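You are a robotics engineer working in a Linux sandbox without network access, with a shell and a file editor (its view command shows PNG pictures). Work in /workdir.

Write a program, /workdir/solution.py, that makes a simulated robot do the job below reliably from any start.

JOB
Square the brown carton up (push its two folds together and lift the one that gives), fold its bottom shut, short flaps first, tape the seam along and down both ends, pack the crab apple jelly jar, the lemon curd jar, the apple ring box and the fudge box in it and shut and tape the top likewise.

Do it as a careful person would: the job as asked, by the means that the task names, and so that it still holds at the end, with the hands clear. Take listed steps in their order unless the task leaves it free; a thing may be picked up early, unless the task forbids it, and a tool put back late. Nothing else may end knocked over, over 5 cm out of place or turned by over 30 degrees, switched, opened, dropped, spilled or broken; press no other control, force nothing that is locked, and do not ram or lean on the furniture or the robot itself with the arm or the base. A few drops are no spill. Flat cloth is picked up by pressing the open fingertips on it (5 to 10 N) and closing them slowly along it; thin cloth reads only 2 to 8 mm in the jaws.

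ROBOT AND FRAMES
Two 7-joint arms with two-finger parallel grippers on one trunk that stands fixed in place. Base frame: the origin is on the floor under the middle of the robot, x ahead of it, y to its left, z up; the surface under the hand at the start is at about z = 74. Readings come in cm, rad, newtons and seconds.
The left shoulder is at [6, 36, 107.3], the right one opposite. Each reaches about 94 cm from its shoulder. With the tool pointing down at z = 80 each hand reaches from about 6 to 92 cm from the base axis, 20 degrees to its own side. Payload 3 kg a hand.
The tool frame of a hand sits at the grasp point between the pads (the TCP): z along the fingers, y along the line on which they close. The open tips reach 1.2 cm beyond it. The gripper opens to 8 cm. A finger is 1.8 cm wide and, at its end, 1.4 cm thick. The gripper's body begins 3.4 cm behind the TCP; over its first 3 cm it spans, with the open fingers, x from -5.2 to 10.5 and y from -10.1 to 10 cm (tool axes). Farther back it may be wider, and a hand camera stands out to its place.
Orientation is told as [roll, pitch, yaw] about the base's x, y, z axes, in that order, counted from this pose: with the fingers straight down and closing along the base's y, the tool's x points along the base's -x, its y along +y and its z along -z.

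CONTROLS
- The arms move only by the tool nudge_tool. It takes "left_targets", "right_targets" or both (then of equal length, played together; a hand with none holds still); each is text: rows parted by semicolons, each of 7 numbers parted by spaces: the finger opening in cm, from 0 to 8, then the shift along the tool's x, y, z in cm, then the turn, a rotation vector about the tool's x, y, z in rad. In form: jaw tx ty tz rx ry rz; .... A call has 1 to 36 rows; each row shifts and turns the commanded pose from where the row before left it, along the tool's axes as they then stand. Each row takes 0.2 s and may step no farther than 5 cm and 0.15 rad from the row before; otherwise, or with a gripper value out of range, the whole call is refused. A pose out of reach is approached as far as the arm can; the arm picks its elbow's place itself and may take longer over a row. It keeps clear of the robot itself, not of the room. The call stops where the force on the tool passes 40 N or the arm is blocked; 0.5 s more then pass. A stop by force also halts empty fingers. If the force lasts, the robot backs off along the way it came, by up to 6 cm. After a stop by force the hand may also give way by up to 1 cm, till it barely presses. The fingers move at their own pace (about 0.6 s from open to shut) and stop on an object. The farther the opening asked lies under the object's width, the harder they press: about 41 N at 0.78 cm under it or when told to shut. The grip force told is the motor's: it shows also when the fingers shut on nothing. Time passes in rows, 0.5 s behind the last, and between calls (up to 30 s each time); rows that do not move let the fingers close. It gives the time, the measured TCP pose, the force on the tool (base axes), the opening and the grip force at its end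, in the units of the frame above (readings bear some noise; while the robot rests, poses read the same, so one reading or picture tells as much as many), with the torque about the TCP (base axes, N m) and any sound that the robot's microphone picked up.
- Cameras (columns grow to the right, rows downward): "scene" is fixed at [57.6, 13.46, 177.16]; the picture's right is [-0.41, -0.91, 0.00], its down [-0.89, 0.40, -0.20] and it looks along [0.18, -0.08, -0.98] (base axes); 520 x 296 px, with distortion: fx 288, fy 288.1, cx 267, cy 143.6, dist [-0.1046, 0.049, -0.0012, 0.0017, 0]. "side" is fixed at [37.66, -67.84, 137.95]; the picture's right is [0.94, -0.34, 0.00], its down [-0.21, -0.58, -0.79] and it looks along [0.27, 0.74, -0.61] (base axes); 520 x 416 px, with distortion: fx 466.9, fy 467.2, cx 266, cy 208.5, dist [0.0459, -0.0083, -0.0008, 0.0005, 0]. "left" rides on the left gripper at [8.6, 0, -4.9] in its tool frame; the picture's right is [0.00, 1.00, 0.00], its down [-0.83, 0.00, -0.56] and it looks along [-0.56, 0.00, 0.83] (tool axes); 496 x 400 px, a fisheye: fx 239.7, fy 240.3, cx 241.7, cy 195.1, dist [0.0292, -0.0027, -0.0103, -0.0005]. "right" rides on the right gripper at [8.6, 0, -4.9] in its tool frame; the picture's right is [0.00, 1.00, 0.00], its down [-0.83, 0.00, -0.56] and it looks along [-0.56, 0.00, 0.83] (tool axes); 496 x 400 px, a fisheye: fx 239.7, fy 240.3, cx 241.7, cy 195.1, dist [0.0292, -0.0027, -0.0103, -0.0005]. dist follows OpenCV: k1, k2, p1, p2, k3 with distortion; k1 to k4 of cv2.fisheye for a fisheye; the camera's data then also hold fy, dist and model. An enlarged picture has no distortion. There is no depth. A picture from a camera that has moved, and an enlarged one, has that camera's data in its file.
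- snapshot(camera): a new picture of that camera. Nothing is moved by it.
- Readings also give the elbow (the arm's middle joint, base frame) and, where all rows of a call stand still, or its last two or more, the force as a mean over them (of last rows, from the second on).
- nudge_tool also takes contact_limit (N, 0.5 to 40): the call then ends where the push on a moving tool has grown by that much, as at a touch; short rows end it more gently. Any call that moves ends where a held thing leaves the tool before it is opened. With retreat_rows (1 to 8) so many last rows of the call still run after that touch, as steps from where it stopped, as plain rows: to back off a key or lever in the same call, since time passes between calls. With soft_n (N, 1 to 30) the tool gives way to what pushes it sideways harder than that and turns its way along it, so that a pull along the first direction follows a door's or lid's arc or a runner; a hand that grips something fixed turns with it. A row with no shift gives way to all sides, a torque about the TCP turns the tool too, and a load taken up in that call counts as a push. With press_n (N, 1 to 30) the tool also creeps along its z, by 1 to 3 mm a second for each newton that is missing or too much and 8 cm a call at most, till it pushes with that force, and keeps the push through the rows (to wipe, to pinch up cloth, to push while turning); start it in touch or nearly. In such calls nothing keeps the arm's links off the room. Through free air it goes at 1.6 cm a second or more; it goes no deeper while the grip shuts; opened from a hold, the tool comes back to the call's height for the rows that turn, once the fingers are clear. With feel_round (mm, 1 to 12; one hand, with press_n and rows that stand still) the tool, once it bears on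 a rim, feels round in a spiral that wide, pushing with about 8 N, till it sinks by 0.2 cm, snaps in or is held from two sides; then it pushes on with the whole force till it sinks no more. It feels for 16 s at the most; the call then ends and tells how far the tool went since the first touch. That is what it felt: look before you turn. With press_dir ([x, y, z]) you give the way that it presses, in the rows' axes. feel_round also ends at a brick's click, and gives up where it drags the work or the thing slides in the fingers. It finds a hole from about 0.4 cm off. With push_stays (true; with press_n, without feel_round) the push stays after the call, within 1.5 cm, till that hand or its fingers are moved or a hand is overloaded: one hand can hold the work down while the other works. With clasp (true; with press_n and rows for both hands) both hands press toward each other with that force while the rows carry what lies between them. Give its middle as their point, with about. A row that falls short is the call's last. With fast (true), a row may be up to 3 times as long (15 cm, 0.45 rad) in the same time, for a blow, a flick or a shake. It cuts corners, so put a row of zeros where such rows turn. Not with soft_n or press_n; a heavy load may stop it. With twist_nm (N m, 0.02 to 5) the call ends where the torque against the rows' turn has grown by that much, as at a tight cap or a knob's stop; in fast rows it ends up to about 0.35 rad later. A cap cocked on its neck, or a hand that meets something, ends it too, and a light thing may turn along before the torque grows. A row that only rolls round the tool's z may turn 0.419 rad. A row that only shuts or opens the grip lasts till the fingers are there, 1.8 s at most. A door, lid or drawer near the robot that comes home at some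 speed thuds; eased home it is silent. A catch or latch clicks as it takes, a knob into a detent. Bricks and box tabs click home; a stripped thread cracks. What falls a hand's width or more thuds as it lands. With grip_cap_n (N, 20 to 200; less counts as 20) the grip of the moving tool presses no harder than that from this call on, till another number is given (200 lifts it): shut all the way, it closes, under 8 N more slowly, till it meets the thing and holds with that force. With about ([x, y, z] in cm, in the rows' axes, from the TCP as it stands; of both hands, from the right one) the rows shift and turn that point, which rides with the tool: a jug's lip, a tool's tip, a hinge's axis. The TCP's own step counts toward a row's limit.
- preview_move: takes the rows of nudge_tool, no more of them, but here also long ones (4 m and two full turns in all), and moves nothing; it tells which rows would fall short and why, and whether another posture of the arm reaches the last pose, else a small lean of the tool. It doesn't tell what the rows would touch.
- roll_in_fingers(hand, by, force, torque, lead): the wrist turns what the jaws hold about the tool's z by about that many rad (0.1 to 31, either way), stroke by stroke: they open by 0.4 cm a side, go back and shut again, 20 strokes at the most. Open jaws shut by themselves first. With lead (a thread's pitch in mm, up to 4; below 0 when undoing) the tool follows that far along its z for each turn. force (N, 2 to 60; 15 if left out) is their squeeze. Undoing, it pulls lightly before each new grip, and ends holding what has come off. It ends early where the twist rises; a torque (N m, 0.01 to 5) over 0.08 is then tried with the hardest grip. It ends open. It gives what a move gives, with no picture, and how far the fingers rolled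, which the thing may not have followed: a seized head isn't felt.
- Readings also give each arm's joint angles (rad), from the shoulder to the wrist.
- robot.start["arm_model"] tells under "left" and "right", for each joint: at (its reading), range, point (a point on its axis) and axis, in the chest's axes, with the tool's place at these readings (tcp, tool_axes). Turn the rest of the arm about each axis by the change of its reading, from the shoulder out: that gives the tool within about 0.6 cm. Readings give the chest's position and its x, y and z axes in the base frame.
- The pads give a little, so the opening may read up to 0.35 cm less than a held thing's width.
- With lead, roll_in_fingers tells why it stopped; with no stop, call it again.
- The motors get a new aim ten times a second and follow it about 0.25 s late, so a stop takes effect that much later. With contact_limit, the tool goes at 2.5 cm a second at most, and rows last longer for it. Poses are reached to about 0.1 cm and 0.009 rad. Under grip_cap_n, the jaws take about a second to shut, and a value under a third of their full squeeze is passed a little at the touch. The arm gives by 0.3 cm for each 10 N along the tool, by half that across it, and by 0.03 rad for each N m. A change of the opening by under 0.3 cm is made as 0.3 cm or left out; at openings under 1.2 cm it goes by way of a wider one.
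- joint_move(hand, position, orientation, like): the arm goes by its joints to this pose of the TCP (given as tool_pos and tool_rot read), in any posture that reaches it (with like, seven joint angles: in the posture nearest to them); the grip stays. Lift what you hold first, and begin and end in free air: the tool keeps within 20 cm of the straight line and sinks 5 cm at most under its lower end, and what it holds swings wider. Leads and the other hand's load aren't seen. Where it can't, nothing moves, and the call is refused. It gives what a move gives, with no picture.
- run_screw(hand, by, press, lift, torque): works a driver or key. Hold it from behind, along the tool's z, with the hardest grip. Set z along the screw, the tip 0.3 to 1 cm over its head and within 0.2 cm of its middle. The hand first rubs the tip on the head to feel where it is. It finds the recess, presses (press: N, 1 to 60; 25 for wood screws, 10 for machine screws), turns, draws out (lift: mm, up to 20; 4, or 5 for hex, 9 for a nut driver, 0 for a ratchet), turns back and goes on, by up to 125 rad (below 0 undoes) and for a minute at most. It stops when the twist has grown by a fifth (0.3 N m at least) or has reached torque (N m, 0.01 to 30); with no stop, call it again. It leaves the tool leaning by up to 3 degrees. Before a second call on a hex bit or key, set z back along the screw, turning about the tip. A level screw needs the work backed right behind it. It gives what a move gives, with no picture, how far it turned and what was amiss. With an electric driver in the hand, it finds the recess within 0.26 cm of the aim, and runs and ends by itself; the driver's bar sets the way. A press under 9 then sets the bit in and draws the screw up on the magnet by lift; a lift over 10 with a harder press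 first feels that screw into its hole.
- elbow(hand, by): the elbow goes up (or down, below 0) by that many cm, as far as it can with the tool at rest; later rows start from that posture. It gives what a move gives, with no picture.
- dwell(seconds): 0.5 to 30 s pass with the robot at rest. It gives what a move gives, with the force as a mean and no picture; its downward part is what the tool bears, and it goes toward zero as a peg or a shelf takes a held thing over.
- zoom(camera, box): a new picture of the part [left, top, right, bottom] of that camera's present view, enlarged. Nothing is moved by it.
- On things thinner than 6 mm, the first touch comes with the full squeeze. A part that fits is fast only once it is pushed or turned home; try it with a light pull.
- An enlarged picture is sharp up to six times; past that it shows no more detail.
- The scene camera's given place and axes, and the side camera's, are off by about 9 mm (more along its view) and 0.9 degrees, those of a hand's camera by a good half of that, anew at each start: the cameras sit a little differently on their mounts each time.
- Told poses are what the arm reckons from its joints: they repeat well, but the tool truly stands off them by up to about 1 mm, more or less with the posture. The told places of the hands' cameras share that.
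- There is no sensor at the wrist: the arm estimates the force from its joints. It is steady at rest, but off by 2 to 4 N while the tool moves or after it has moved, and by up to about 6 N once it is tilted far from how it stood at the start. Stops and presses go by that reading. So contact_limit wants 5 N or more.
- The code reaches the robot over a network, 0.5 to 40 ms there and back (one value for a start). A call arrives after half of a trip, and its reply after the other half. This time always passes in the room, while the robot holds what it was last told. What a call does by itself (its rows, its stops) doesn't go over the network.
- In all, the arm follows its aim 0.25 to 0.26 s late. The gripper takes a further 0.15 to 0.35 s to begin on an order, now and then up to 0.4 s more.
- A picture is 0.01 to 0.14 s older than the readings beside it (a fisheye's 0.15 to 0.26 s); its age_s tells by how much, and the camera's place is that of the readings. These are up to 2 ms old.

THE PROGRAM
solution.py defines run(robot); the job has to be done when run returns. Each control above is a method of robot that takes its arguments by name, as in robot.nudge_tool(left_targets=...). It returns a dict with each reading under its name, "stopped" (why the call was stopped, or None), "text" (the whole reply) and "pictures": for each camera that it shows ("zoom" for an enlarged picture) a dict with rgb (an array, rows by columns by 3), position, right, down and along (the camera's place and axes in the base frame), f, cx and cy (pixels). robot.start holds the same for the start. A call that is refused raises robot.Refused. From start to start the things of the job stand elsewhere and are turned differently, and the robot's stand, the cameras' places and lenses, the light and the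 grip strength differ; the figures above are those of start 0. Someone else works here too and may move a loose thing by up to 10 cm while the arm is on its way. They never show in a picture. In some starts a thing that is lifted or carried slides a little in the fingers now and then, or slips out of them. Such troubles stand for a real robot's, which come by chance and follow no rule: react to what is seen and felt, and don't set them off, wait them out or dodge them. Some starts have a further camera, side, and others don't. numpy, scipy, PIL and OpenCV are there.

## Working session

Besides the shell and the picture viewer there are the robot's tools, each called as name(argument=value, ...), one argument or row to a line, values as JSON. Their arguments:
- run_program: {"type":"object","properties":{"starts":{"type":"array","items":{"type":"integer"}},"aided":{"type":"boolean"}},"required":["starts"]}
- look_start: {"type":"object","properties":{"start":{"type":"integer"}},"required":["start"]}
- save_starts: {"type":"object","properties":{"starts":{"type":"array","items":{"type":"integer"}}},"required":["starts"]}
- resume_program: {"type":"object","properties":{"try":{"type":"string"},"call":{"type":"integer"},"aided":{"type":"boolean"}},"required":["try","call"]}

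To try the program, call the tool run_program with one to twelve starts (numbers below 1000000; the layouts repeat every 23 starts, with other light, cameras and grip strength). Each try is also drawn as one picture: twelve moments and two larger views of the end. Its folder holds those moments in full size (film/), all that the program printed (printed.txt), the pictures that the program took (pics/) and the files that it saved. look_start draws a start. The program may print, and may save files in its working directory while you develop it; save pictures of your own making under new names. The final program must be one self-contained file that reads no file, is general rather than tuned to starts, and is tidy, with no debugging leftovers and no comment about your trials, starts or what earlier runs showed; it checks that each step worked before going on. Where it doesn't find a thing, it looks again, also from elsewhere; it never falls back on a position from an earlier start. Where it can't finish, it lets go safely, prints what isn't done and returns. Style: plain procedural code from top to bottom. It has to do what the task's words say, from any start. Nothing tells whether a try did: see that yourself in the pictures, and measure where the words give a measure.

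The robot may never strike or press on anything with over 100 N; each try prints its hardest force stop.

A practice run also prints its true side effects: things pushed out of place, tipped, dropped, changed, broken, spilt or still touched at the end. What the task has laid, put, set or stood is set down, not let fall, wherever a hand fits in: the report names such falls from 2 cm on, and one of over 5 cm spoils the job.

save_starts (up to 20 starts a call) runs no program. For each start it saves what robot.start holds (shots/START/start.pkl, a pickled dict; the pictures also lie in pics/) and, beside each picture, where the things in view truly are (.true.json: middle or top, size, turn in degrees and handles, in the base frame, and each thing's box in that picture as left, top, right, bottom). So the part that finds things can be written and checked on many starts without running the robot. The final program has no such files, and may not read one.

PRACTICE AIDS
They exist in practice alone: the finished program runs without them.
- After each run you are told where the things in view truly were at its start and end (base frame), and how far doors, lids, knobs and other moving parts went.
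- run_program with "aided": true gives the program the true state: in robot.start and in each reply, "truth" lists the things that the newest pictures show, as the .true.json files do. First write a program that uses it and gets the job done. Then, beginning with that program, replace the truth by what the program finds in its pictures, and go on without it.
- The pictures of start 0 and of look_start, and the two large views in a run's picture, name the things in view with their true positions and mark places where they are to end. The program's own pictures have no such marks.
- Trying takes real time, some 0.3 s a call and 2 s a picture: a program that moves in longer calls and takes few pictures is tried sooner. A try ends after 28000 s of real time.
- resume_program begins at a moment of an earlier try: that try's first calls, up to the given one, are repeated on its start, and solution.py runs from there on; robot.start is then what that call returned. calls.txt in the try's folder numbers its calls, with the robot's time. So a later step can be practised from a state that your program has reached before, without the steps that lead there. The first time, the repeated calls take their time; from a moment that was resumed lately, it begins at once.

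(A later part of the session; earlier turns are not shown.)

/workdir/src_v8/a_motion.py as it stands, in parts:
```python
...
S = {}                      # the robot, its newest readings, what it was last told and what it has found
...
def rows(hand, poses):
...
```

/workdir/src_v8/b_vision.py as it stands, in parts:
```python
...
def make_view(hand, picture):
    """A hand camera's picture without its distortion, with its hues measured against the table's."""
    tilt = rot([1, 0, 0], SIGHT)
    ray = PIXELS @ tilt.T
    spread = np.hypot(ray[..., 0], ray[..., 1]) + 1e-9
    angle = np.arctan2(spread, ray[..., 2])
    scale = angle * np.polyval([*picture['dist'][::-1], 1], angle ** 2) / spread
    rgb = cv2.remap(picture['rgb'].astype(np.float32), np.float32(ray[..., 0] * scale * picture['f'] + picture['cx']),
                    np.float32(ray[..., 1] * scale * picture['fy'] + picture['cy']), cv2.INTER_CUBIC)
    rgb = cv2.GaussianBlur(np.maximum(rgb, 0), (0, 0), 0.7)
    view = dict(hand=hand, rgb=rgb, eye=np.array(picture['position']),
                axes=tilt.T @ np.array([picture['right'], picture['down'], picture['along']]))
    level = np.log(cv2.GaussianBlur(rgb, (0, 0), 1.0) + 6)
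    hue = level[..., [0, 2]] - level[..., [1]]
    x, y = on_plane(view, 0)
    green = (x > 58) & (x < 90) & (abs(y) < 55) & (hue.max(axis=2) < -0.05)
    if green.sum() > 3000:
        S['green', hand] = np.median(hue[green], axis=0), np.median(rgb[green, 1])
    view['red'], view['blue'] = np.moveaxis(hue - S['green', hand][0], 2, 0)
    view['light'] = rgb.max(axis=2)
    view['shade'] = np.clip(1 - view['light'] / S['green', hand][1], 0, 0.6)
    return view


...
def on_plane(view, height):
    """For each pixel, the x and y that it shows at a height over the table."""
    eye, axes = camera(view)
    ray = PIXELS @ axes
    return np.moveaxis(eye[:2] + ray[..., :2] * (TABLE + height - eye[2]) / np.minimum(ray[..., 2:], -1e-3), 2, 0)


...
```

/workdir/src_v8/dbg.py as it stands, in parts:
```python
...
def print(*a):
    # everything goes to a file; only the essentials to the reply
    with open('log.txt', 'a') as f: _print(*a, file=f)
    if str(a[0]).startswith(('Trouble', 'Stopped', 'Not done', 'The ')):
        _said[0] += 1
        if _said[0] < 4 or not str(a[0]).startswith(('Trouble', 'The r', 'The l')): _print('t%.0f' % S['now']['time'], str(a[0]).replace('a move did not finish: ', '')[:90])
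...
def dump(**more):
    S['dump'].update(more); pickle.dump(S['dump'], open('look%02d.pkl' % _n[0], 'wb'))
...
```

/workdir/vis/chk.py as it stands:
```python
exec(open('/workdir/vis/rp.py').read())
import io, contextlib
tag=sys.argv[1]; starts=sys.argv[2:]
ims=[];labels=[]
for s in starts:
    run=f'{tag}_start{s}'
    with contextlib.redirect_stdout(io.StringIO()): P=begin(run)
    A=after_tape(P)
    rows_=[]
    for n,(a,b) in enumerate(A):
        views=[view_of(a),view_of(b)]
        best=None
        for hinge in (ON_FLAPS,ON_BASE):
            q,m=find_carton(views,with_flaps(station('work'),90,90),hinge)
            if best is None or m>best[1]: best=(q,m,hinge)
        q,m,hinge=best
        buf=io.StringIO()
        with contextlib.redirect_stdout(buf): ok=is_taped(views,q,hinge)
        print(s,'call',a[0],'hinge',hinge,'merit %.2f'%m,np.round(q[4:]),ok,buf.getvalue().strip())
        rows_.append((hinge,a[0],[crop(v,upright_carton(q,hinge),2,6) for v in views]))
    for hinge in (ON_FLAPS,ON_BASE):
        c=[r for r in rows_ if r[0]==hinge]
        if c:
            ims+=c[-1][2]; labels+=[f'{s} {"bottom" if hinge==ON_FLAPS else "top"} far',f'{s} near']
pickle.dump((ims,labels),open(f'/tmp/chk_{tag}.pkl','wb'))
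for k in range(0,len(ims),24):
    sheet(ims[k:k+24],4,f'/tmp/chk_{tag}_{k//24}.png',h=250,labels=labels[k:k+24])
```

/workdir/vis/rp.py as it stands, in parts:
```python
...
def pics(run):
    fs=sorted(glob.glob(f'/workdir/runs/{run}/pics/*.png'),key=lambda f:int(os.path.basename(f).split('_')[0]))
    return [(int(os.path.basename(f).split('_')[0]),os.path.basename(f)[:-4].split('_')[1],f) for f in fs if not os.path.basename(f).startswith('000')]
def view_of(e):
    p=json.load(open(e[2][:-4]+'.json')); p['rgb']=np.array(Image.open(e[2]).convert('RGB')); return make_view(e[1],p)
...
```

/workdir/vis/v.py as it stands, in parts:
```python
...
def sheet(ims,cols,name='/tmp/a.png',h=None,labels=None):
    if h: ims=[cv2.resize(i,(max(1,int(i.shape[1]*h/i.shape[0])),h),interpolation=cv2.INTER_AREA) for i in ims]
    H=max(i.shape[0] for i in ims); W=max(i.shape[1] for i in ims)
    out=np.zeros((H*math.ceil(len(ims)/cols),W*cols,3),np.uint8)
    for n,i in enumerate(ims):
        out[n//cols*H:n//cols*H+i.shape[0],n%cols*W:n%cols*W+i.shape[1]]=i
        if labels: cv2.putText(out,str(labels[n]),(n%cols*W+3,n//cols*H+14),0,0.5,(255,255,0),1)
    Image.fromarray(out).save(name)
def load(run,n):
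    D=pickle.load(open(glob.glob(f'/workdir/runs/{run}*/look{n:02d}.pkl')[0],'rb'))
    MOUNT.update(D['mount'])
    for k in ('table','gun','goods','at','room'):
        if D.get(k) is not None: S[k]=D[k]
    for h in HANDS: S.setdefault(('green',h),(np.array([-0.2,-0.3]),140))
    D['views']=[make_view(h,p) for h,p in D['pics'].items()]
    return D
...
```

View /workdir/runs/103_start264/pics/004_left.png

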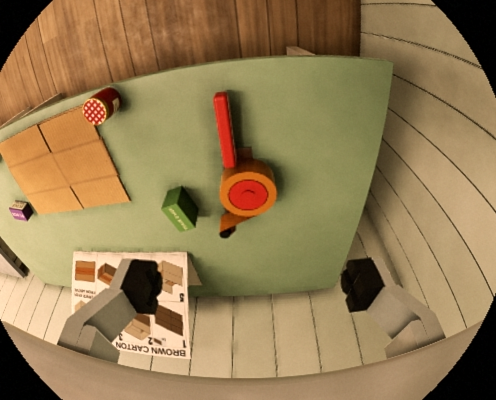

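```bash
cd /workdir/vis && cat v.py | head -40; cat > hue.py <<'E'
exec(open('/workdir/vis/rp.py').read())
import re
out=[]
for d in sorted(glob.glob('/workdir/runs/*_start*')):
    run=os.path.basename(d)
    if int(run[:3])<66: continue
    try: P=pics(run)
    except Exception: continue
    if not P or P[0][0]>6: continue
    for e in P[:2]:
        S['green',e[1]]=(np.zeros(2),100)
        v=view_of(e); rgb=v['rgb']; level=np.log(cv2.GaussianBlur(rgb,(0,0),1.0)+6); hue=level[...,[0,2]]-level[...,[1]]
        x,y=on_plane(v,0); area=(x>58)&(x<90)&(abs(y)<55)&(rgb.max(axis=2)>14)
        g=area&(hue.max(axis=2)<-0.05)
        m=np.median(hue[area],axis=0)
        out.append((run,e[1],g.sum(),area.sum(),*np.round(m,3),*(np.round(np.median(hue[g],axis=0),3) if g.any() else (9,9)),np.median(rgb[area,1])))
out.sort(key=lambda r:r[2])
print(len(out))
for r in out[:14]: print(r)
a=np.array([r[2:] for r in out],float)
for k,n in enumerate(['g','area','mr','mb','gr','gb','light']): print(n,np.round(np.percentile(a[:,k],[0,2,10,50,90,98,100]),3))
E
python3 hue.py 2>&1 | sed 's/np.float32//g;s/np.int64//g' | tail -24
```

```text
import sys, pickle, json, glob, time
src=''.join(open('/workdir/src/'+f).read() for f in ('a_motion.py','b_vision.py'))
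import os
for f in ('b2_find.py','c_steps.py'):
    if os.path.exists('/workdir/src/'+f): src+=open('/workdir/src/'+f).read()
exec(compile(src,'sol','exec'))
from PIL import Image
S['fallen']=set(); S['size']={n:g['size'] for n,g in GOODS.items()}
np.set_printoptions(precision=2,suppress=True,linewidth=170)
def shot(s):
    st=pickle.load(open(f'/workdir/shots/{s}/start.pkl','rb'))
    T={}
    for f in glob.glob(f'/workdir/shots/{s}/pics/*.true.json'):
        for t in json.load(open(f))['things']: T[t['name'].replace('brown carton ','')]=t
    for h in HANDS: MOUNT[h][:]=0
    return [make_view(h,st['pictures'][h]) for h in HANDS],T
def flat_truth(T):
    if 'back wall' in T and 'left wall' in T:
        b,l=np.array(T['back wall']['centre']),np.array(T['left wall']['centre'])
        yaw=bearing(l-b); return np.array([*((b+l)/2-1.5*heading(yaw))[:2],yaw,2.0])
def draw(view,solids,k=2,crop=True,col=(0,255,255)):
    im=cv2.resize(np.clip(view['rgb'],0,255).astype(np.uint8),None,fx=k,fy=k,interpolation=cv2.INTER_CUBIC)
    if not solids: return im
    c=np.vstack([s.reshape(-1,3) for s in solids]); a,b,t=edge_points(view,solids)
    px=(project(view,c[a]*(1-t)+c[b]*t)+0.5)*k-0.5
    for p in px: cv2.circle(im,tuple(np.int32(p*8)),5,col,-1,cv2.LINE_AA,3)
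    if crop and len(px):
        lo=np.maximum(px.min(0)-25,0).astype(int); hi=(px.max(0)+25).astype(int); im=im[lo[1]:hi[1],lo[0]:hi[0]]
    return im
def sheet(ims,cols,name='/tmp/a.png',h=None,labels=None):
    if h: ims=[cv2.resize(i,(max(1,int(i.shape[1]*h/i.shape[0])),h),interpolation=cv2.INTER_AREA) for i in ims]
    H=max(i.shape[0] for i in ims); W=max(i.shape[1] for i in ims)
    out=np.zeros((H*math.ceil(len(ims)/cols),W*cols,3),np.uint8)
    for n,i in enumerate(ims):
        out[n//cols*H:n//cols*H+i.shape[0],n%cols*W:n%cols*W+i.shape[1]]=i
        if labels: cv2.putText(out,str(labels[n]),(n%cols*W+3,n//cols*H+14),0,0.5,(255,255,0),1)
    Image.fromarray(out).save(name)
def load(run,n):
    D=pickle.load(open(glob.glob(f'/workdir/runs/{run}*/look{n:02d}.pkl')[0],'rb'))
    MOUNT.update(D['mount'])
245
('103_start264', 'left', (1136), (97626), (0.065), (-0.456), (-0.177), (-0.933), (144.00803))
('066_start110', 'right', (4155), (97442), (0.01), (-0.358), (-0.103), (-0.549), (128.32175))
('102_start248', 'right', (8371), (97154), (-0.002), (-0.381), (-0.057), (-0.385), (129.78279))
('102_start253', 'left', (19507), (97165), (-0.008), (-0.426), (-0.064), (-0.4), (116.6216))
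('092_start213', 'right', (25741), (97308), (-0.037), (-0.317), (-0.058), (-0.32), (127.99668))
('088_start204', 'right', (27076), (97177), (-0.039), (-0.346), (-0.059), (-0.343), (109.600136))
('089_start204', 'right', (27095), (97177), (-0.039), (-0.346), (-0.059), (-0.343), (109.603455))
('080_start139', 'right', (29258), (96790), (-0.034), (-0.386), (-0.059), (-0.366), (116.479546))
('097_start227', 'right', (31559), (97092), (-0.038), (-0.316), (-0.066), (-0.312), (161.94537))
('067_start119', 'left', (32034), (97407), (0.028), (-0.429), (-0.076), (-0.394), (103.04575))
('072_start130', 'left', (32222), (97084), (-0.034), (-0.385), (-0.066), (-0.353), (113.40465))
('080_start145', 'right', (35075), (97166), (-0.024), (-0.388), (-0.061), (-0.352), (144.83969))
('103_start263', 'left', (35816), (97463), (-0.034), (-0.392), (-0.069), (-0.381), (116.88228))
('102_start241', 'right', (36087), (97041), (0.008), (-0.346), (-0.089), (-0.313), (161.87619))
g [ 1136.   26915.8  47739.6  54801.   60091.   63018.32 65338.  ]
area [96144.   96654.88 96878.4  97177.   97419.   97542.28 99838.  ]
mr [-0.22 -0.19 -0.14 -0.1  -0.04 -0.    0.07]
mb [-0.46 -0.42 -0.39 -0.33 -0.26 -0.23 -0.19]
gr [-0.27 -0.22 -0.17 -0.12 -0.08 -0.06 -0.06]
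gb [-0.93 -0.39 -0.35 -0.29 -0.22 -0.19 -0.17]
light [ 91.32  99.97 109.63 129.26 149.39 161.72 178.66]
```

```bash
cd /workdir/vis && cat > hue2.py <<'E'
exec(open('/workdir/vis/rp.py').read())
from multiprocessing import Pool
def one(run):
    P=pics(run); rows=[]; anchor={}; last={}; old={}
    for e in P:
        S['green',e[1]]=(np.zeros(2),100)
        v=view_of(e); rgb=v['rgb']; level=np.log(cv2.GaussianBlur(rgb,(0,0),1.0)+6); hue=level[...,[0,2]]-level[...,[1]]
        x,y=on_plane(v,0); top=(x>58)&(x<90)&(abs(y)<55); h=e[1]
        g=top&(hue.max(axis=2)<-0.05)
        if g.sum()>3000: old[h]=np.r_[np.median(hue[g],axis=0),np.median(rgb[g,1])]
        if h not in last: last[h]=np.r_[np.median(hue[top],axis=0),0]
        n=top&(abs(hue-last[h][:2]).max(axis=2)<0.13)
        if n.sum()>3000: last[h]=np.r_[np.median(hue[n],axis=0),np.median(rgb[n,1])]
        rows.append([e[0],h=='left',g.sum(),n.sum(),*old.get(h,[np.nan]*3),*last[h]])
    return run,np.array(rows)
runs=[os.path.basename(d) for t in ('097','098','102','103') for d in sorted(glob.glob(f'/workdir/runs/{t}_start*'))]+['066_start110','067_start119','088_start204','092_start213']
with Pool(8) as p: R=dict(p.map(one,runs))
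pickle.dump(R,open('/tmp/hue2.pkl','wb'))
for run,a in R.items():
    s=run
    for h in (1,0):
        b=a[a[:,1]==h]
        if not len(b): continue
        d=b[:,7:10]-b[:,4:7]
        s+='  | ref %5.2f %5.2f rng %.2f %.2f  diff %.3f %.3f %3.0f'%(*b[0,7:9],*np.ptp(b[:,7:9],axis=0),*np.nanmax(abs(d),axis=0))
    print(s)
E
nproc; time python3 hue2.py 2>/dev/null
```

```text
2
097_start224  | ref -0.10 -0.29 rng 0.04 0.12  diff 0.019 0.036  33  | ref -0.09 -0.27 rng 0.06 0.14  diff 0.023 0.045  20
097_start225  | ref -0.14 -0.33 rng 0.05 0.11  diff 0.021 0.042  27  | ref -0.11 -0.32 rng 0.05 0.12  diff 0.015 0.017   2
097_start226  | ref -0.11 -0.30 rng 0.06 0.14  diff 0.021 0.040  24  | ref -0.10 -0.25 rng 0.05 0.11  diff 0.009 0.010   3
097_start227  | ref -0.10 -0.29 rng 0.07 0.14  diff 0.022 0.046  38  | ref -0.05 -0.27 rng 0.04 0.12  diff 0.036 0.091  56
097_start228  | ref -0.11 -0.34 rng 0.07 0.12  diff 0.036 0.052  31  | ref -0.17 -0.24 rng 0.05 0.09  diff 0.002 0.002   1
097_start229  | ref -0.19 -0.31 rng 0.07 0.12  diff 0.015 0.041  24  | ref -0.14 -0.28 rng 0.07 0.13  diff 0.006 0.005   3
097_start230  | ref -0.11 -0.30 rng 0.06 0.13  diff 0.016 0.041  25  | ref -0.14 -0.24 rng 0.03 0.08  diff 0.003 0.004   3
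097_start231  | ref -0.17 -0.23 rng 0.09 0.13  diff 0.014 0.033  31  | ref -0.13 -0.17 rng 0.06 0.11  diff 0.007 0.003   2
097_start232  | ref -0.17 -0.24 rng 0.07 0.12  diff 0.020 0.036  29  | ref -0.16 -0.20 rng 0.07 0.11  diff 0.016 0.014   2
097_start233  | ref -0.19 -0.32 rng 0.05 0.10  diff 0.019 0.028  19  | ref -0.17 -0.31 rng 0.03 0.10  diff 0.007 0.008   1
097_start234  | ref -0.11 -0.32 rng 0.05 0.13  diff 0.020 0.041  34  | ref -0.11 -0.27 rng 0.05 0.12  diff 0.010 0.015   8
097_start235  | ref -0.17 -0.22 rng 0.07 0.13  diff 0.017 0.041  29  | ref -0.11 -0.20 rng 0.05 0.09  diff 0.033 0.020   3
098_start236  | ref -0.12 -0.25 rng 0.07 0.12  diff 0.013 0.033  21  | ref -0.10 -0.25 rng 0.04 0.08  diff 0.008 0.005   4
098_start237  | ref -0.17 -0.28 rng 0.05 0.13  diff 0.020 0.041  31  | ref -0.17 -0.28 rng 0.04 0.09  diff 0.007 0.022  19
098_start238  | ref -0.10 -0.36 rng 0.05 0.12  diff 0.017 0.032  28  | ref -0.07 -0.35 rng 0.03 0.09  diff 0.012 0.019  10
098_start239  | ref -0.06 -0.36 rng 0.05 0.14  diff 0.048 0.172  87  | ref -0.07 -0.31 rng 0.03 0.11  diff 0.010 0.022   8
098_start240  | ref -0.10 -0.36 rng 0.07 0.14  diff 0.032 0.095  39  | ref -0.09 -0.35 rng 0.05 0.13  diff 0.024 0.059  30
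098_start241  | ref -0.15 -0.30 rng 0.06 0.19  diff 0.021 0.045  48  | ref -0.09 -0.32 rng 0.05 0.13  diff 0.015 0.024   9
098_start242  | ref -0.18 -0.20 rng 0.06 0.10  diff 0.018 0.027  19  | ref -0.16 -0.16 rng 0.05 0.09  diff 0.010 0.005   1
098_start243  | ref -0.17 -0.19 rng 0.05 0.09  diff 0.012 0.033  19  | ref -0.15 -0.17 rng 0.03 0.06  diff 0.005 0.005   2
098_start244  | ref -0.15 -0.31 rng 0.06 0.12  diff 0.017 0.033  27  | ref -0.09 -0.28 rng 0.03 0.10  diff 0.012 0.008   1
098_start245  | ref -0.16 -0.32 rng 0.06 0.13  diff 0.013 0.034  24  | ref -0.07 -0.37 rng 0.02 0.08  diff 0.009 0.008   3
098_start246  | ref -0.12 -0.29 rng 0.06 0.10  diff 0.017 0.035  22  | ref -0.11 -0.26 rng 0.04 0.10  diff 0.004 0.003   1
102_start241  | ref -0.15 -0.30 rng 0.06 0.19  diff 0.022 0.048  37  | ref -0.09 -0.32 rng 0.05 0.13  diff 0.015 0.025  11
102_start247  | ref -0.17 -0.32 rng 0.05 0.13  diff 0.016 0.031  29  | ref -0.14 -0.30 rng 0.06 0.14  diff 0.007 0.009   7
102_start248  | ref -0.11 -0.32 rng 0.04 0.12  diff 0.016 0.027  22  | ref -0.03 -0.34 rng 0.05 0.13  diff 0.197 0.466  71
102_start249  | ref -0.17 -0.29 rng 0.06 0.12  diff 0.019 0.033  31  | ref -0.13 -0.30 rng 0.04 0.08  diff 0.007 0.009   3
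102_start250  | ref -0.15 -0.32 rng 0.08 0.10  diff 0.020 0.049  37  | ref -0.15 -0.29 rng 0.03 0.08  diff 0.006 0.005   1
102_start251  | ref -0.15 -0.33 rng 0.07 0.12  diff 0.022 0.036  23  | ref -0.13 -0.30 rng 0.03 0.08  diff 0.003 0.002   1
102_start252  | ref -0.12 -0.34 rng 0.05 0.09  diff 0.011 0.028  17  | ref -0.12 -0.34 rng 0.05 0.11  diff 0.004 0.003   2
102_start253  | ref -0.04 -0.37 rng 0.06 0.11  diff 0.057 0.250  99  | ref -0.07 -0.31 rng 0.02 0.08  diff 0.012 0.021  11
103_start254  | ref -0.15 -0.25 rng 0.06 0.10  diff 0.017 0.029  26  | ref -0.16 -0.21 rng 0.03 0.07  diff 0.007 0.004   1
103_start255  | ref -0.15 -0.31 rng 0.05 0.12  diff 0.023 0.047  27  | ref -0.23 -0.24 rng 0.03 0.08  diff 0.011 0.014   4
103_start256  | ref -0.15 -0.32 rng 0.06 0.11  diff 0.020 0.030  23  | ref -0.15 -0.27 rng 0.03 0.10  diff 0.017 0.021   1
103_start257  | ref -0.15 -0.31 rng 0.06 0.13  diff 0.016 0.032  29  | ref -0.09 -0.32 rng 0.05 0.11  diff 0.011 0.028  16
103_start258  | ref -0.09 -0.34 rng 0.04 0.14  diff 0.023 0.053  39  | ref -0.07 -0.35 rng 0.02 0.09  diff 0.027 0.044  14
103_start259  | ref -0.13 -0.30 rng 0.08 0.14  diff 0.014 0.035  27  | ref -0.15 -0.23 rng 0.05 0.10  diff 0.006 0.004   1
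103_start260  | ref -0.09 -0.35 rng 0.05 0.13  diff 0.021 0.044  33  | ref -0.07 -0.32 rng 0.03 0.10  diff 0.030 0.100   6
103_start261  | ref -0.09 -0.31 rng 0.07 0.13  diff 0.037 0.066  39  | ref -0.12 -0.26 rng 0.04 0.09  diff 0.009 0.005   3
103_start262  | ref -0.09 -0.31 rng 0.06 0.13  diff 0.025 0.052  43  | ref -0.10 -0.28 rng 0.05 0.10  diff 0.007 0.007   3
103_start263  | ref -0.06 -0.36 rng 0.08 0.18  diff 0.089 0.174  79  | ref -0.09 -0.32 rng 0.05 0.14  diff 0.013 0.052  17
103_start264  | ref  0.04 -0.43 rng 0.00 0.00  diff nan nan nan
103_start265  | ref -0.22 -0.29 rng 0.05 0.10  diff 0.013 0.023  19  | ref -0.18 -0.27 rng 0.04 0.08  diff 0.011 0.011   1
066_start110  | ref -0.07 -0.31 rng 0.04 0.09  diff 0.034 0.108  67  | ref -0.02 -0.31 rng 0.04 0.11  diff 0.083 0.235 101
067_start119  | ref -0.06 -0.38 rng 0.04 0.12  diff 0.064 0.175  71  | ref -0.09 -0.33 rng 0.05 0.13  diff 0.014 0.011   4
088_start204  | ref -0.10 -0.30 rng 0.05 0.12  diff 0.021 0.053  35  | ref -0.05 -0.31 rng 0.02 0.09  diff 0.041 0.090  38
092_start213  | ref -0.08 -0.29 rng 0.07 0.13  diff 0.022 0.058  42  | ref -0.05 -0.28 rng 0.03 0.08  diff 0.027 0.062  61
real	2m11.024s
user	4m2.362s
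sys	0m12.942s
```

```bash
cd /workdir/vis && cat > hue3.py <<'E'
exec(open('/workdir/vis/rp.py').read())
out=[]
for d in sorted(glob.glob('/workdir/runs/*_start*')):
    run=os.path.basename(d)
    if int(run[:3])<66: continue
    P=pics(run)
    if not P or P[0][0]>6: continue
    for e in P[:2]:
        S['green',e[1]]=(np.zeros(2),100)
        v=view_of(e); rgb=v['rgb']; level=np.log(cv2.GaussianBlur(rgb,(0,0),1.0)+6); hue=level[...,[0,2]]-level[...,[1]]
        x,y=on_plane(v,0); top=(x>58)&(x<90)&(abs(y)<55)
        m=np.median(hue[top],axis=0)
        for _ in range(3): m=np.median(hue[top&(abs(hue-m).max(axis=2)<0.13)],axis=0)
        out.append([*(np.percentile(hue[top],30,axis=0)-m),*(np.percentile(hue[top],[30,60],axis=0).diagonal()-m),(top&(abs(hue-m).max(axis=2)<0.13)).sum()/top.sum()])
a=np.array(out)
for k in range(a.shape[1]): print(np.round(np.percentile(a[:,k],[0,2,50,98,100]),3).tolist())
E
python3 hue3.py
```

```text
[-0.006, -0.003, 0.0, 0.006, 0.017]
[-0.257, -0.245, -0.21, -0.164, -0.15]
[-0.006, -0.003, 0.0, 0.006, 0.017]
[-0.044, -0.036, -0.019, -0.004, -0.003]
[0.46, 0.487, 0.567, 0.64, 0.668]
```

```bash
cd /workdir && python3 - <<'E'
p='src/b_vision.py'; s=open(p).read()
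old="""    green = (x > 58) & (x < 90) & (abs(y) < 55) & (hue.max(axis=2) < -0.05)
    if green.sum() > 3000:
"""
new="""    top = (x > 58) & (x < 90) & (abs(y) < 55)
    if ('green limit', hand) not in S:      # the first view shows mostly bare table, and the things on it are redder and less blue
        S['green limit', hand] = np.percentile(hue[top, 0], 30) + 0.08, np.percentile(hue[top, 1], 60) + 0.25
    green = top & (hue < S['green limit', hand]).all(axis=2)
    if green.sum() > 3000:
"""
assert old in s; open(p,'w').write(s.replace(old,new))
E
grep -n "green" src/dbg.py vis/v.py vis/mkstate.py vis/chk.py; sed -n 40,60p vis/v.py; cd vis; cat > hue4.py <<'E'
exec(open('/workdir/vis/rp.py').read())
from multiprocessing import Pool
R=pickle.load(open('/tmp/hue2.pkl','rb'))
def one(run):
    for k in [k for k in S if isinstance(k,tuple)]: del S[k]
    rows=[]
    for e in pics(run):
        view_of(e); rows.append([*S['green',e[1]][0],S['green',e[1]][1]])
    return run,np.array(rows)
runs=[r for r in R if r[:3] in('103','066','067') or r[-3:] in ('248','253','239','242','243','231')]
with Pool(2) as p: N=dict(p.map(one,runs))
for run,n in N.items():
    s=run; a=R[run]
    for h in (1,0):
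        b=a[a[:,1]==h]; m=n[a[:,1]==h]
        if not len(b): continue
        s+=' | ref %5.2f %5.2f rng %.2f %.2f vs old %.3f %.3f %3.0f'%(*m[0,:2],*np.ptp(m[:,:2],axis=0),*np.nanmax(abs(m-b[:,4:7]),axis=0))
    print(s)
E
python3 hue4.py 2>/dev/null
```

```text
src/dbg.py:112:    for h in HANDS: S.setdefault(('green', h), (np.array([-0.2, -0.3]), 140))
vis/v.py:43:    for h in HANDS: S.setdefault(('green',h),(np.array([-0.2,-0.3]),140))
    MOUNT.update(D['mount'])
    for k in ('table','gun','goods','at','room'):
        if D.get(k) is not None: S[k]=D[k]
    for h in HANDS: S.setdefault(('green',h),(np.array([-0.2,-0.3]),140))
    D['views']=[make_view(h,p) for h,p in D['pics'].items()]
    return D
def crop(view,solids,k=2,m=10):
    px=project(view,np.vstack([s.reshape(-1,3) for s in solids])); lo=np.maximum(px.min(0)-m,0).astype(int); hi=(px.max(0)+m).astype(int)
    return cv2.resize(np.clip(view['rgb'][lo[1]:hi[1],lo[0]:hi[0]],0,255).astype(np.uint8),None,fx=k,fy=k,interpolation=cv2.INTER_CUBIC)
097_start231 | ref -0.17 -0.23 rng 0.09 0.15 vs old 0.010 0.015   6 | ref -0.13 -0.17 rng 0.06 0.11 vs old 0.000 0.000   0
098_start239 | ref -0.06 -0.36 rng 0.05 0.14 vs old 0.048 0.143  82 | ref -0.07 -0.31 rng 0.03 0.11 vs old 0.009 0.021   7
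098_start242 | ref -0.18 -0.20 rng 0.06 0.12 vs old 0.009 0.007   6 | ref -0.16 -0.17 rng 0.05 0.09 vs old 0.001 0.000   0
098_start243 | ref -0.17 -0.19 rng 0.05 0.10 vs old 0.006 0.003   3 | ref -0.15 -0.17 rng 0.03 0.06 vs old 0.000 0.001   0
102_start248 | ref -0.11 -0.32 rng 0.05 0.12 vs old 0.007 0.009   8 | ref -0.03 -0.34 rng 0.05 0.12 vs old 0.191 0.465  70
102_start253 | ref -0.04 -0.37 rng 0.05 0.12 vs old 0.048 0.250  98 | ref -0.07 -0.31 rng 0.03 0.09 vs old 0.010 0.020  10
103_start254 | ref -0.15 -0.25 rng 0.06 0.11 vs old 0.007 0.009   3 | ref -0.16 -0.21 rng 0.03 0.07 vs old 0.004 0.000   0
103_start255 | ref -0.15 -0.31 rng 0.06 0.13 vs old 0.003 0.004   2 | ref -0.23 -0.24 rng 0.03 0.08 vs old 0.005 0.001   1
103_start256 | ref -0.15 -0.32 rng 0.06 0.13 vs old 0.004 0.005   3 | ref -0.15 -0.27 rng 0.03 0.11 vs old 0.001 0.000   0
103_start257 | ref -0.15 -0.31 rng 0.06 0.14 vs old 0.001 0.001   1 | ref -0.09 -0.32 rng 0.06 0.15 vs old 0.024 0.065  36
103_start258 | ref -0.10 -0.35 rng 0.04 0.15 vs old 0.020 0.044  10 | ref -0.07 -0.34 rng 0.02 0.09 vs old 0.012 0.041  15
103_start259 | ref -0.14 -0.30 rng 0.09 0.13 vs old 0.006 0.007   3 | ref -0.15 -0.23 rng 0.05 0.10 vs old 0.001 0.001   0
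103_start260 | ref -0.10 -0.35 rng 0.05 0.15 vs old 0.015 0.025  16 | ref -0.07 -0.32 rng 0.03 0.11 vs old 0.023 0.094  32
103_start261 | ref -0.09 -0.31 rng 0.07 0.15 vs old 0.036 0.062  16 | ref -0.12 -0.25 rng 0.04 0.09 vs old 0.002 0.001   1
103_start262 | ref -0.09 -0.31 rng 0.06 0.13 vs old 0.013 0.020  13 | ref -0.10 -0.28 rng 0.05 0.10 vs old 0.006 0.006   5
103_start263 | ref -0.06 -0.35 rng 0.08 0.17 vs old 0.078 0.155  69 | ref -0.08 -0.31 rng 0.05 0.13 vs old 0.010 0.036  13
103_start264 | ref  0.04 -0.43 rng 0.00 0.00 vs old nan nan nan
103_start265 | ref -0.22 -0.29 rng 0.05 0.11 vs old 0.011 0.013   4 | ref -0.18 -0.27 rng 0.04 0.08 vs old 0.003 0.001   1
066_start110 | ref -0.08 -0.31 rng 0.04 0.11 vs old 0.028 0.075  39 | ref -0.02 -0.31 rng 0.05 0.14 vs old 0.083 0.242 102
067_start119 | ref -0.06 -0.38 rng 0.04 0.12 vs old 0.056 0.150  66 | ref -0.10 -0.33 rng 0.05 0.14 vs old 0.009 0.018   7
```

```bash
cd /workdir; cd vis; python3 chk.py 103 254 255 256 257 258 259 260 261 262 263 265 2>&1 | tail -40; ls /tmp/chk_103*
```

```text
254 call 255 hinge 17.05 merit 0.60 [90. 87. 90. 87.] True tape 0.78 [0.22 0.92]
254 call 517 hinge 9.8 merit 0.65 [90. 88. 90. 90.] True tape 0.77 [0.23 0.84]
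255 call 260 hinge 17.05 merit 0.59 [89. 88. 90. 87.] True tape 0.75 [0.2  0.89]
255 call 531 hinge 9.8 merit 0.66 [89. 88. 90. 89.] True tape 0.7 [0.17 0.79]
256 call 255 hinge 17.05 merit 0.61 [89. 87. 90. 86.] True tape 0.69 [0.19 0.84]
256 call 517 hinge 9.8 merit 0.67 [89. 88. 90. 89.] True tape 0.74 [0.21 0.76]
257 call 769 hinge 9.8 merit 0.66 [89. 89. 90. 89.] True tape 0.75 [0.17 0.7 ]
258 call 273 hinge 17.05 merit 0.60 [89. 88. 90. 87.] True tape 0.68 [0.2  0.88]
258 call 534 hinge 9.8 merit 0.61 [90. 89. 90. 90.] True tape 0.69 [0.23 0.69]
259 call 252 hinge 17.05 merit 0.61 [90. 87. 89. 86.] True tape 0.73 [0.23 0.88]
259 call 513 hinge 9.8 merit 0.67 [89. 87. 90. 88.] True tape 0.76 [0.23 0.64]
260 call 293 hinge 17.05 merit 0.56 [89. 87. 90. 87.] True tape 0.73 [0.21 0.85]
260 call 586 hinge 9.8 merit 0.61 [90. 89. 90. 90.] True tape 0.72 [0.24 0.69]
261 call 253 hinge 17.05 merit 0.61 [89. 87. 90. 86.] True tape 0.76 [0.21 0.95]
261 call 515 hinge 9.8 merit 0.66 [89. 87. 90. 88.] True tape 0.76 [0.23 0.8 ]
262 call 255 hinge 17.05 merit 0.58 [89. 88. 90. 87.] True tape 0.74 [0.2  0.95]
262 call 518 hinge 9.8 merit 0.64 [89. 89. 90. 89.] True tape 0.74 [0.24 0.7 ]
263 call 308 hinge 17.05 merit 0.61 [90. 88. 90. 87.] True tape 0.75 [0.2  0.88]
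263 call 579 hinge 9.8 merit 0.64 [90. 89. 90. 90.] True tape 0.73 [0.2  0.75]
265 call 275 hinge 17.05 merit 0.63 [89. 86. 90. 86.] True tape 0.76 [0.21 0.87]
265 call 544 hinge 9.8 merit 0.67 [90. 88. 90. 88.] True tape 0.77 [0.17 0.89]
/tmp/chk_103.pkl
/tmp/chk_103_0.png
/tmp/chk_103_1.png
```

save_starts(
  starts=[1000,1001,1002,1003,1004,1005,1006,1007,1008,1009,1010,1011,1012,1013,1014,1015,1016,1017,1018,1019],
)

```text
shots/1000: start.pkl, pics/000_scene.true.json, pics/000_right.true.json, pics/000_left.true.json, pics/000_side.true.json
shots/1001: start.pkl, pics/000_scene.true.json, pics/000_right.true.json, pics/000_left.true.json, pics/000_side.true.json
shots/1002: start.pkl, pics/000_scene.true.json, pics/000_right.true.json, pics/000_left.true.json, pics/000_side.true.json
shots/1003: start.pkl, pics/000_scene.true.json, pics/000_right.true.json, pics/000_left.true.json, pics/000_side.true.json
shots/1004: start.pkl, pics/000_scene.true.json, pics/000_right.true.json, pics/000_left.true.json, pics/000_side.true.json
shots/1005: start.pkl, pics/000_scene.true.json, pics/000_right.true.json, pics/000_left.true.json, pics/000_side.true.json
shots/1006: start.pkl, pics/000_scene.true.json, pics/000_right.true.json, pics/000_left.true.json, pics/000_side.true.json
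shots/1007: start.pkl, pics/000_scene.true.json, pics/000_right.true.json, pics/000_left.true.json, pics/000_side.true.json
shots/1008: start.pkl, pics/000_scene.true.json, pics/000_right.true.json, pics/000_left.true.json, pics/000_side.true.json
shots/1009: start.pkl, pics/000_scene.true.json, pics/000_right.true.json, pics/000_left.true.json, pics/000_side.true.json
shots/1010: start.pkl, pics/000_scene.true.json, pics/000_right.true.json, pics/000_left.true.json, pics/000_side.true.json
shots/1011: start.pkl, pics/000_scene.true.json, pics/000_right.true.json, pics/000_left.true.json, pics/000_side.true.json
shots/1012: start.pkl, pics/000_scene.true.json, pics/000_right.true.json, pics/000_left.true.json, pics/000_side.true.json
shots/1013: start.pkl, pics/000_scene.true.json, pics/000_right.true.json, pics/000_left.true.json, pics/000_side.true.json
shots/1014: start.pkl, pics/000_scene.true.json, pics/000_right.true.json, pics/000_left.true.json, pics/000_side.true.json
shots/1015: start.pkl, pics/000_scene.true.json, pics/000_right.true.json, pics/000_left.true.json, pics/000_side.true.json
shots/1016: start.pkl, pics/000_scene.true.json, pics/000_right.true.json, pics/000_left.true.json, pics/000_side.true.json
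shots/1017: start.pkl, pics/000_scene.true.json, pics/000_right.true.json, pics/000_left.true.json, pics/000_side.true.json
shots/1018: start.pkl, pics/000_scene.true.json, pics/000_right.true.json, pics/000_left.true.json, pics/000_side.true.json
shots/1019: start.pkl, pics/000_scene.true.json, pics/000_right.true.json, pics/000_left.true.json, pics/000_side.true.json
```

View /tmp/chk_103_0.png

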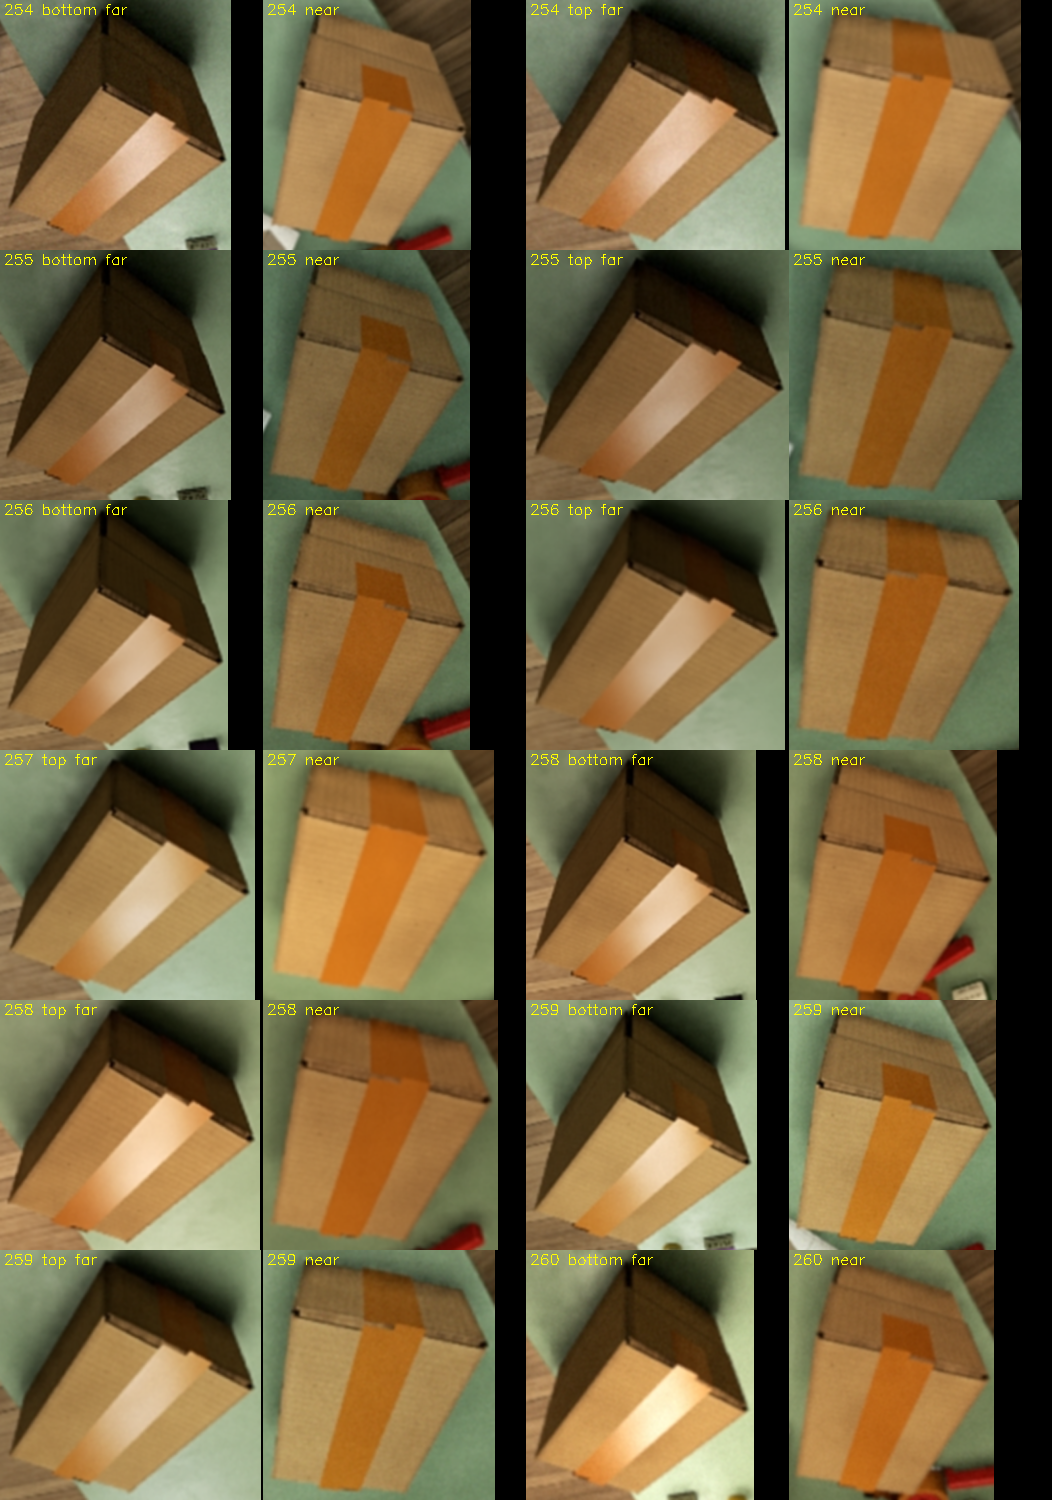

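View /tmp/chk_103_1.png

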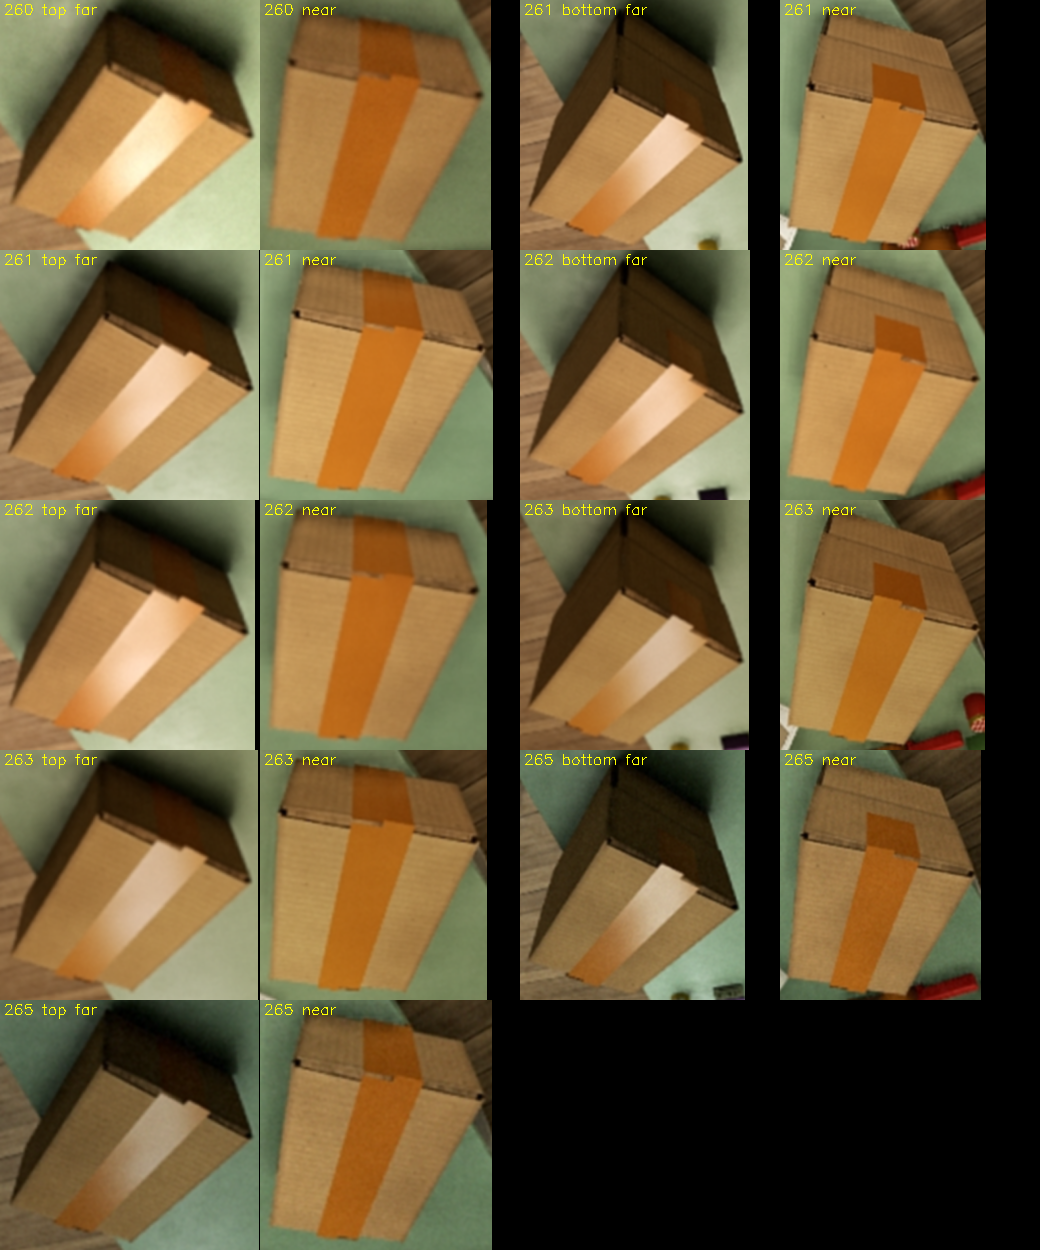

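```bash
cd /workdir && cat vis/chk2.py; for s in 257 258 260 263; do echo == $s; ls runs/103_start$s/pics/*.png | xargs -n1 basename | sed 's/.png//;s/_left/L/;s/_right/R/' | sort -n | tr '\n' ' '; echo; done; echo; ls runs/103_start254/pics/*.png | xargs -n1 basename | sed 's/.png//;s/_left/L/;s/_right/R/' | sort -n | tr '\n' ' '
```

```text
exec(open('/workdir/vis/rp.py').read())
def im(s,n):
    f=glob.glob(f'/workdir/runs/098_start{s}/pics/{n:03d}_*.png')[0]
    return np.array(Image.open(f).convert('RGB'))
L=[(244,392),(242,416),(242,18),(242,43),(241,178),(241,212),(241,238),(241,239),(245,177),(245,195),(241,270),(241,312)]
ims=[im(*e) for e in L]
sheet(ims,4,'/tmp/a.png',h=300,labels=[f'{s}/{n}' for s,n in L])
== 257
000L 000R 000_scene 000_side 004L 005R 009L 010R 013L 014R 018L 034R 049L 064R 079L 080R 090L 091R 109L 110R 128L 129R 144L 145R 158L 159R 178L 179R 187L 192L 209L 212L 215L 219L 222L 226L 229L 230R 241L 242R 247L 251L 254L 257L 258R 276L 279L 282L 289L 294L 295R 304L 305R 312L 317L 327L 336R 346L 371L 375L 378L 381L 382R 385L 386R 389L 390R 394L 397L 400L 404L 405R 408L 409R 412L 413R 416L 417R 428L 429R 434L 437L 440L 443L 444R 460L 463L 466L 470L 471R 488L 491L 494L 500L 505L 506R 515L 516R 531L 532R 546L 547R 561L 562R 567L 579L 582L 583R 588R 601R 604L 605R 610L 623L 626L 627R 632R 644R 647L 648R 660L 661R 668L 669R 680L 681R 697L 698R 706L 711L 720L 730R 739L 764L 769L 770R 
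== 258
000L 000R 000_scene 000_side 004L 005R 009L 010R 013L 014R 018L 033R 044R 047R 051R 055R 070R 085L 100L 101R 111L 112R 130L 131R 148L 149R 164L 165R 177L 178R 197L 198R 206L 211L 221L 232R 241L 268L 273L 274R 283L 284R 300L 301R 315L 316R 330L 331R 337L 349L 352L 353R 359R 371R 374L 375R 381L 393L 396L 397R 403R 415R 418L 419R 431L 432R 443L 444R 461L 462R 469L 474L 484L 494R 503L 528L 534L 535R 
== 260
000L 000R 000_scene 000_side 004L 005R 009L 010R 013L 014R 018L 029L 033L 036L 040L 055L 070R 085R 088R 092R 096R 110R 124L 125R 134L 135R 152L 153R 170L 171R 186L 187R 199L 200R 219L 220R 228L 233L 243L 252R 262L 288L 293L 294R 303L 304R 320L 321R 335L 336R 353L 354R 367L 368R 382L 383R 388L 401L 404L 405R 410R 423R 426L 427R 432L 445L 448L 449R 454R 467R 470L 471R 482L 483R 494L 495R 512L 513R 521L 526L 535L 548R 557L 582L 586L 587R 
== 263
000L 000R 000_scene 000_side 004L 005R 009L 010R 013L 014R 018R 033R 048L 064L 065R 075L 076R 095L 096R 114L 115R 130L 131R 144L 145R 164L 165R 173L 178L 195L 198L 201L 207L 219L 225L 226R 234L 239L 249L 258R 268L 302L 308L 309R 317L 318R 335L 336R 349L 350R 364L 365R 371L 383L 386L 387R 393R 405R 408L 409R 415L 427L 430L 431R 436R 449R 452L 453R 465L 466R 477L 478R 495L 496R 503L 508L 518L 530R 540L 573L 579L 580R 

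000L 000R 000_scene 000_side 005L 006R 009L 010R 014L 015R 019L 034R 049R 064L 079L 080R 090L 091R 109L 110R 128L 129R 144L 145R 158L 159R 178L 179R 187L 192L 202L 213R 222L 249L 255L 256R 264L 265R 282L 283R 297L 298R 312L 313R 318L 331L 334L 335R 340R 353R 356L 357R 362L 375L 378L 379R 385R 397R 400L 401R 413L 414R 425L 426R 443L 444R 451L 456L 466L 476R 486L 512L 517L 518R 
```

```bash
cd /workdir/vis && cat > chk3.py <<'E'
exec(open('/workdir/vis/rp.py').read())
tag=sys.argv[1]; L=[tuple(map(int,a.split('/'))) for a in sys.argv[2:]]
ims=[np.array(Image.open(glob.glob(f'/workdir/runs/{tag}_start{s}/pics/{n:03d}_*.png')[0]).convert('RGB')) for s,n in L]
sheet(ims,4,'/tmp/a.png',h=290,labels=[f'{s}/{n}' for s,n in L])
E
python3 chk3.py 103 257/209 257/229 257/257 257/294 257/346 257/375 257/381 257/404 257/428 257/443 257/470 257/505 257/506 258/33 258/51 260/33 260/88 260/92 263/198 263/207
```

```text
(no output)
```

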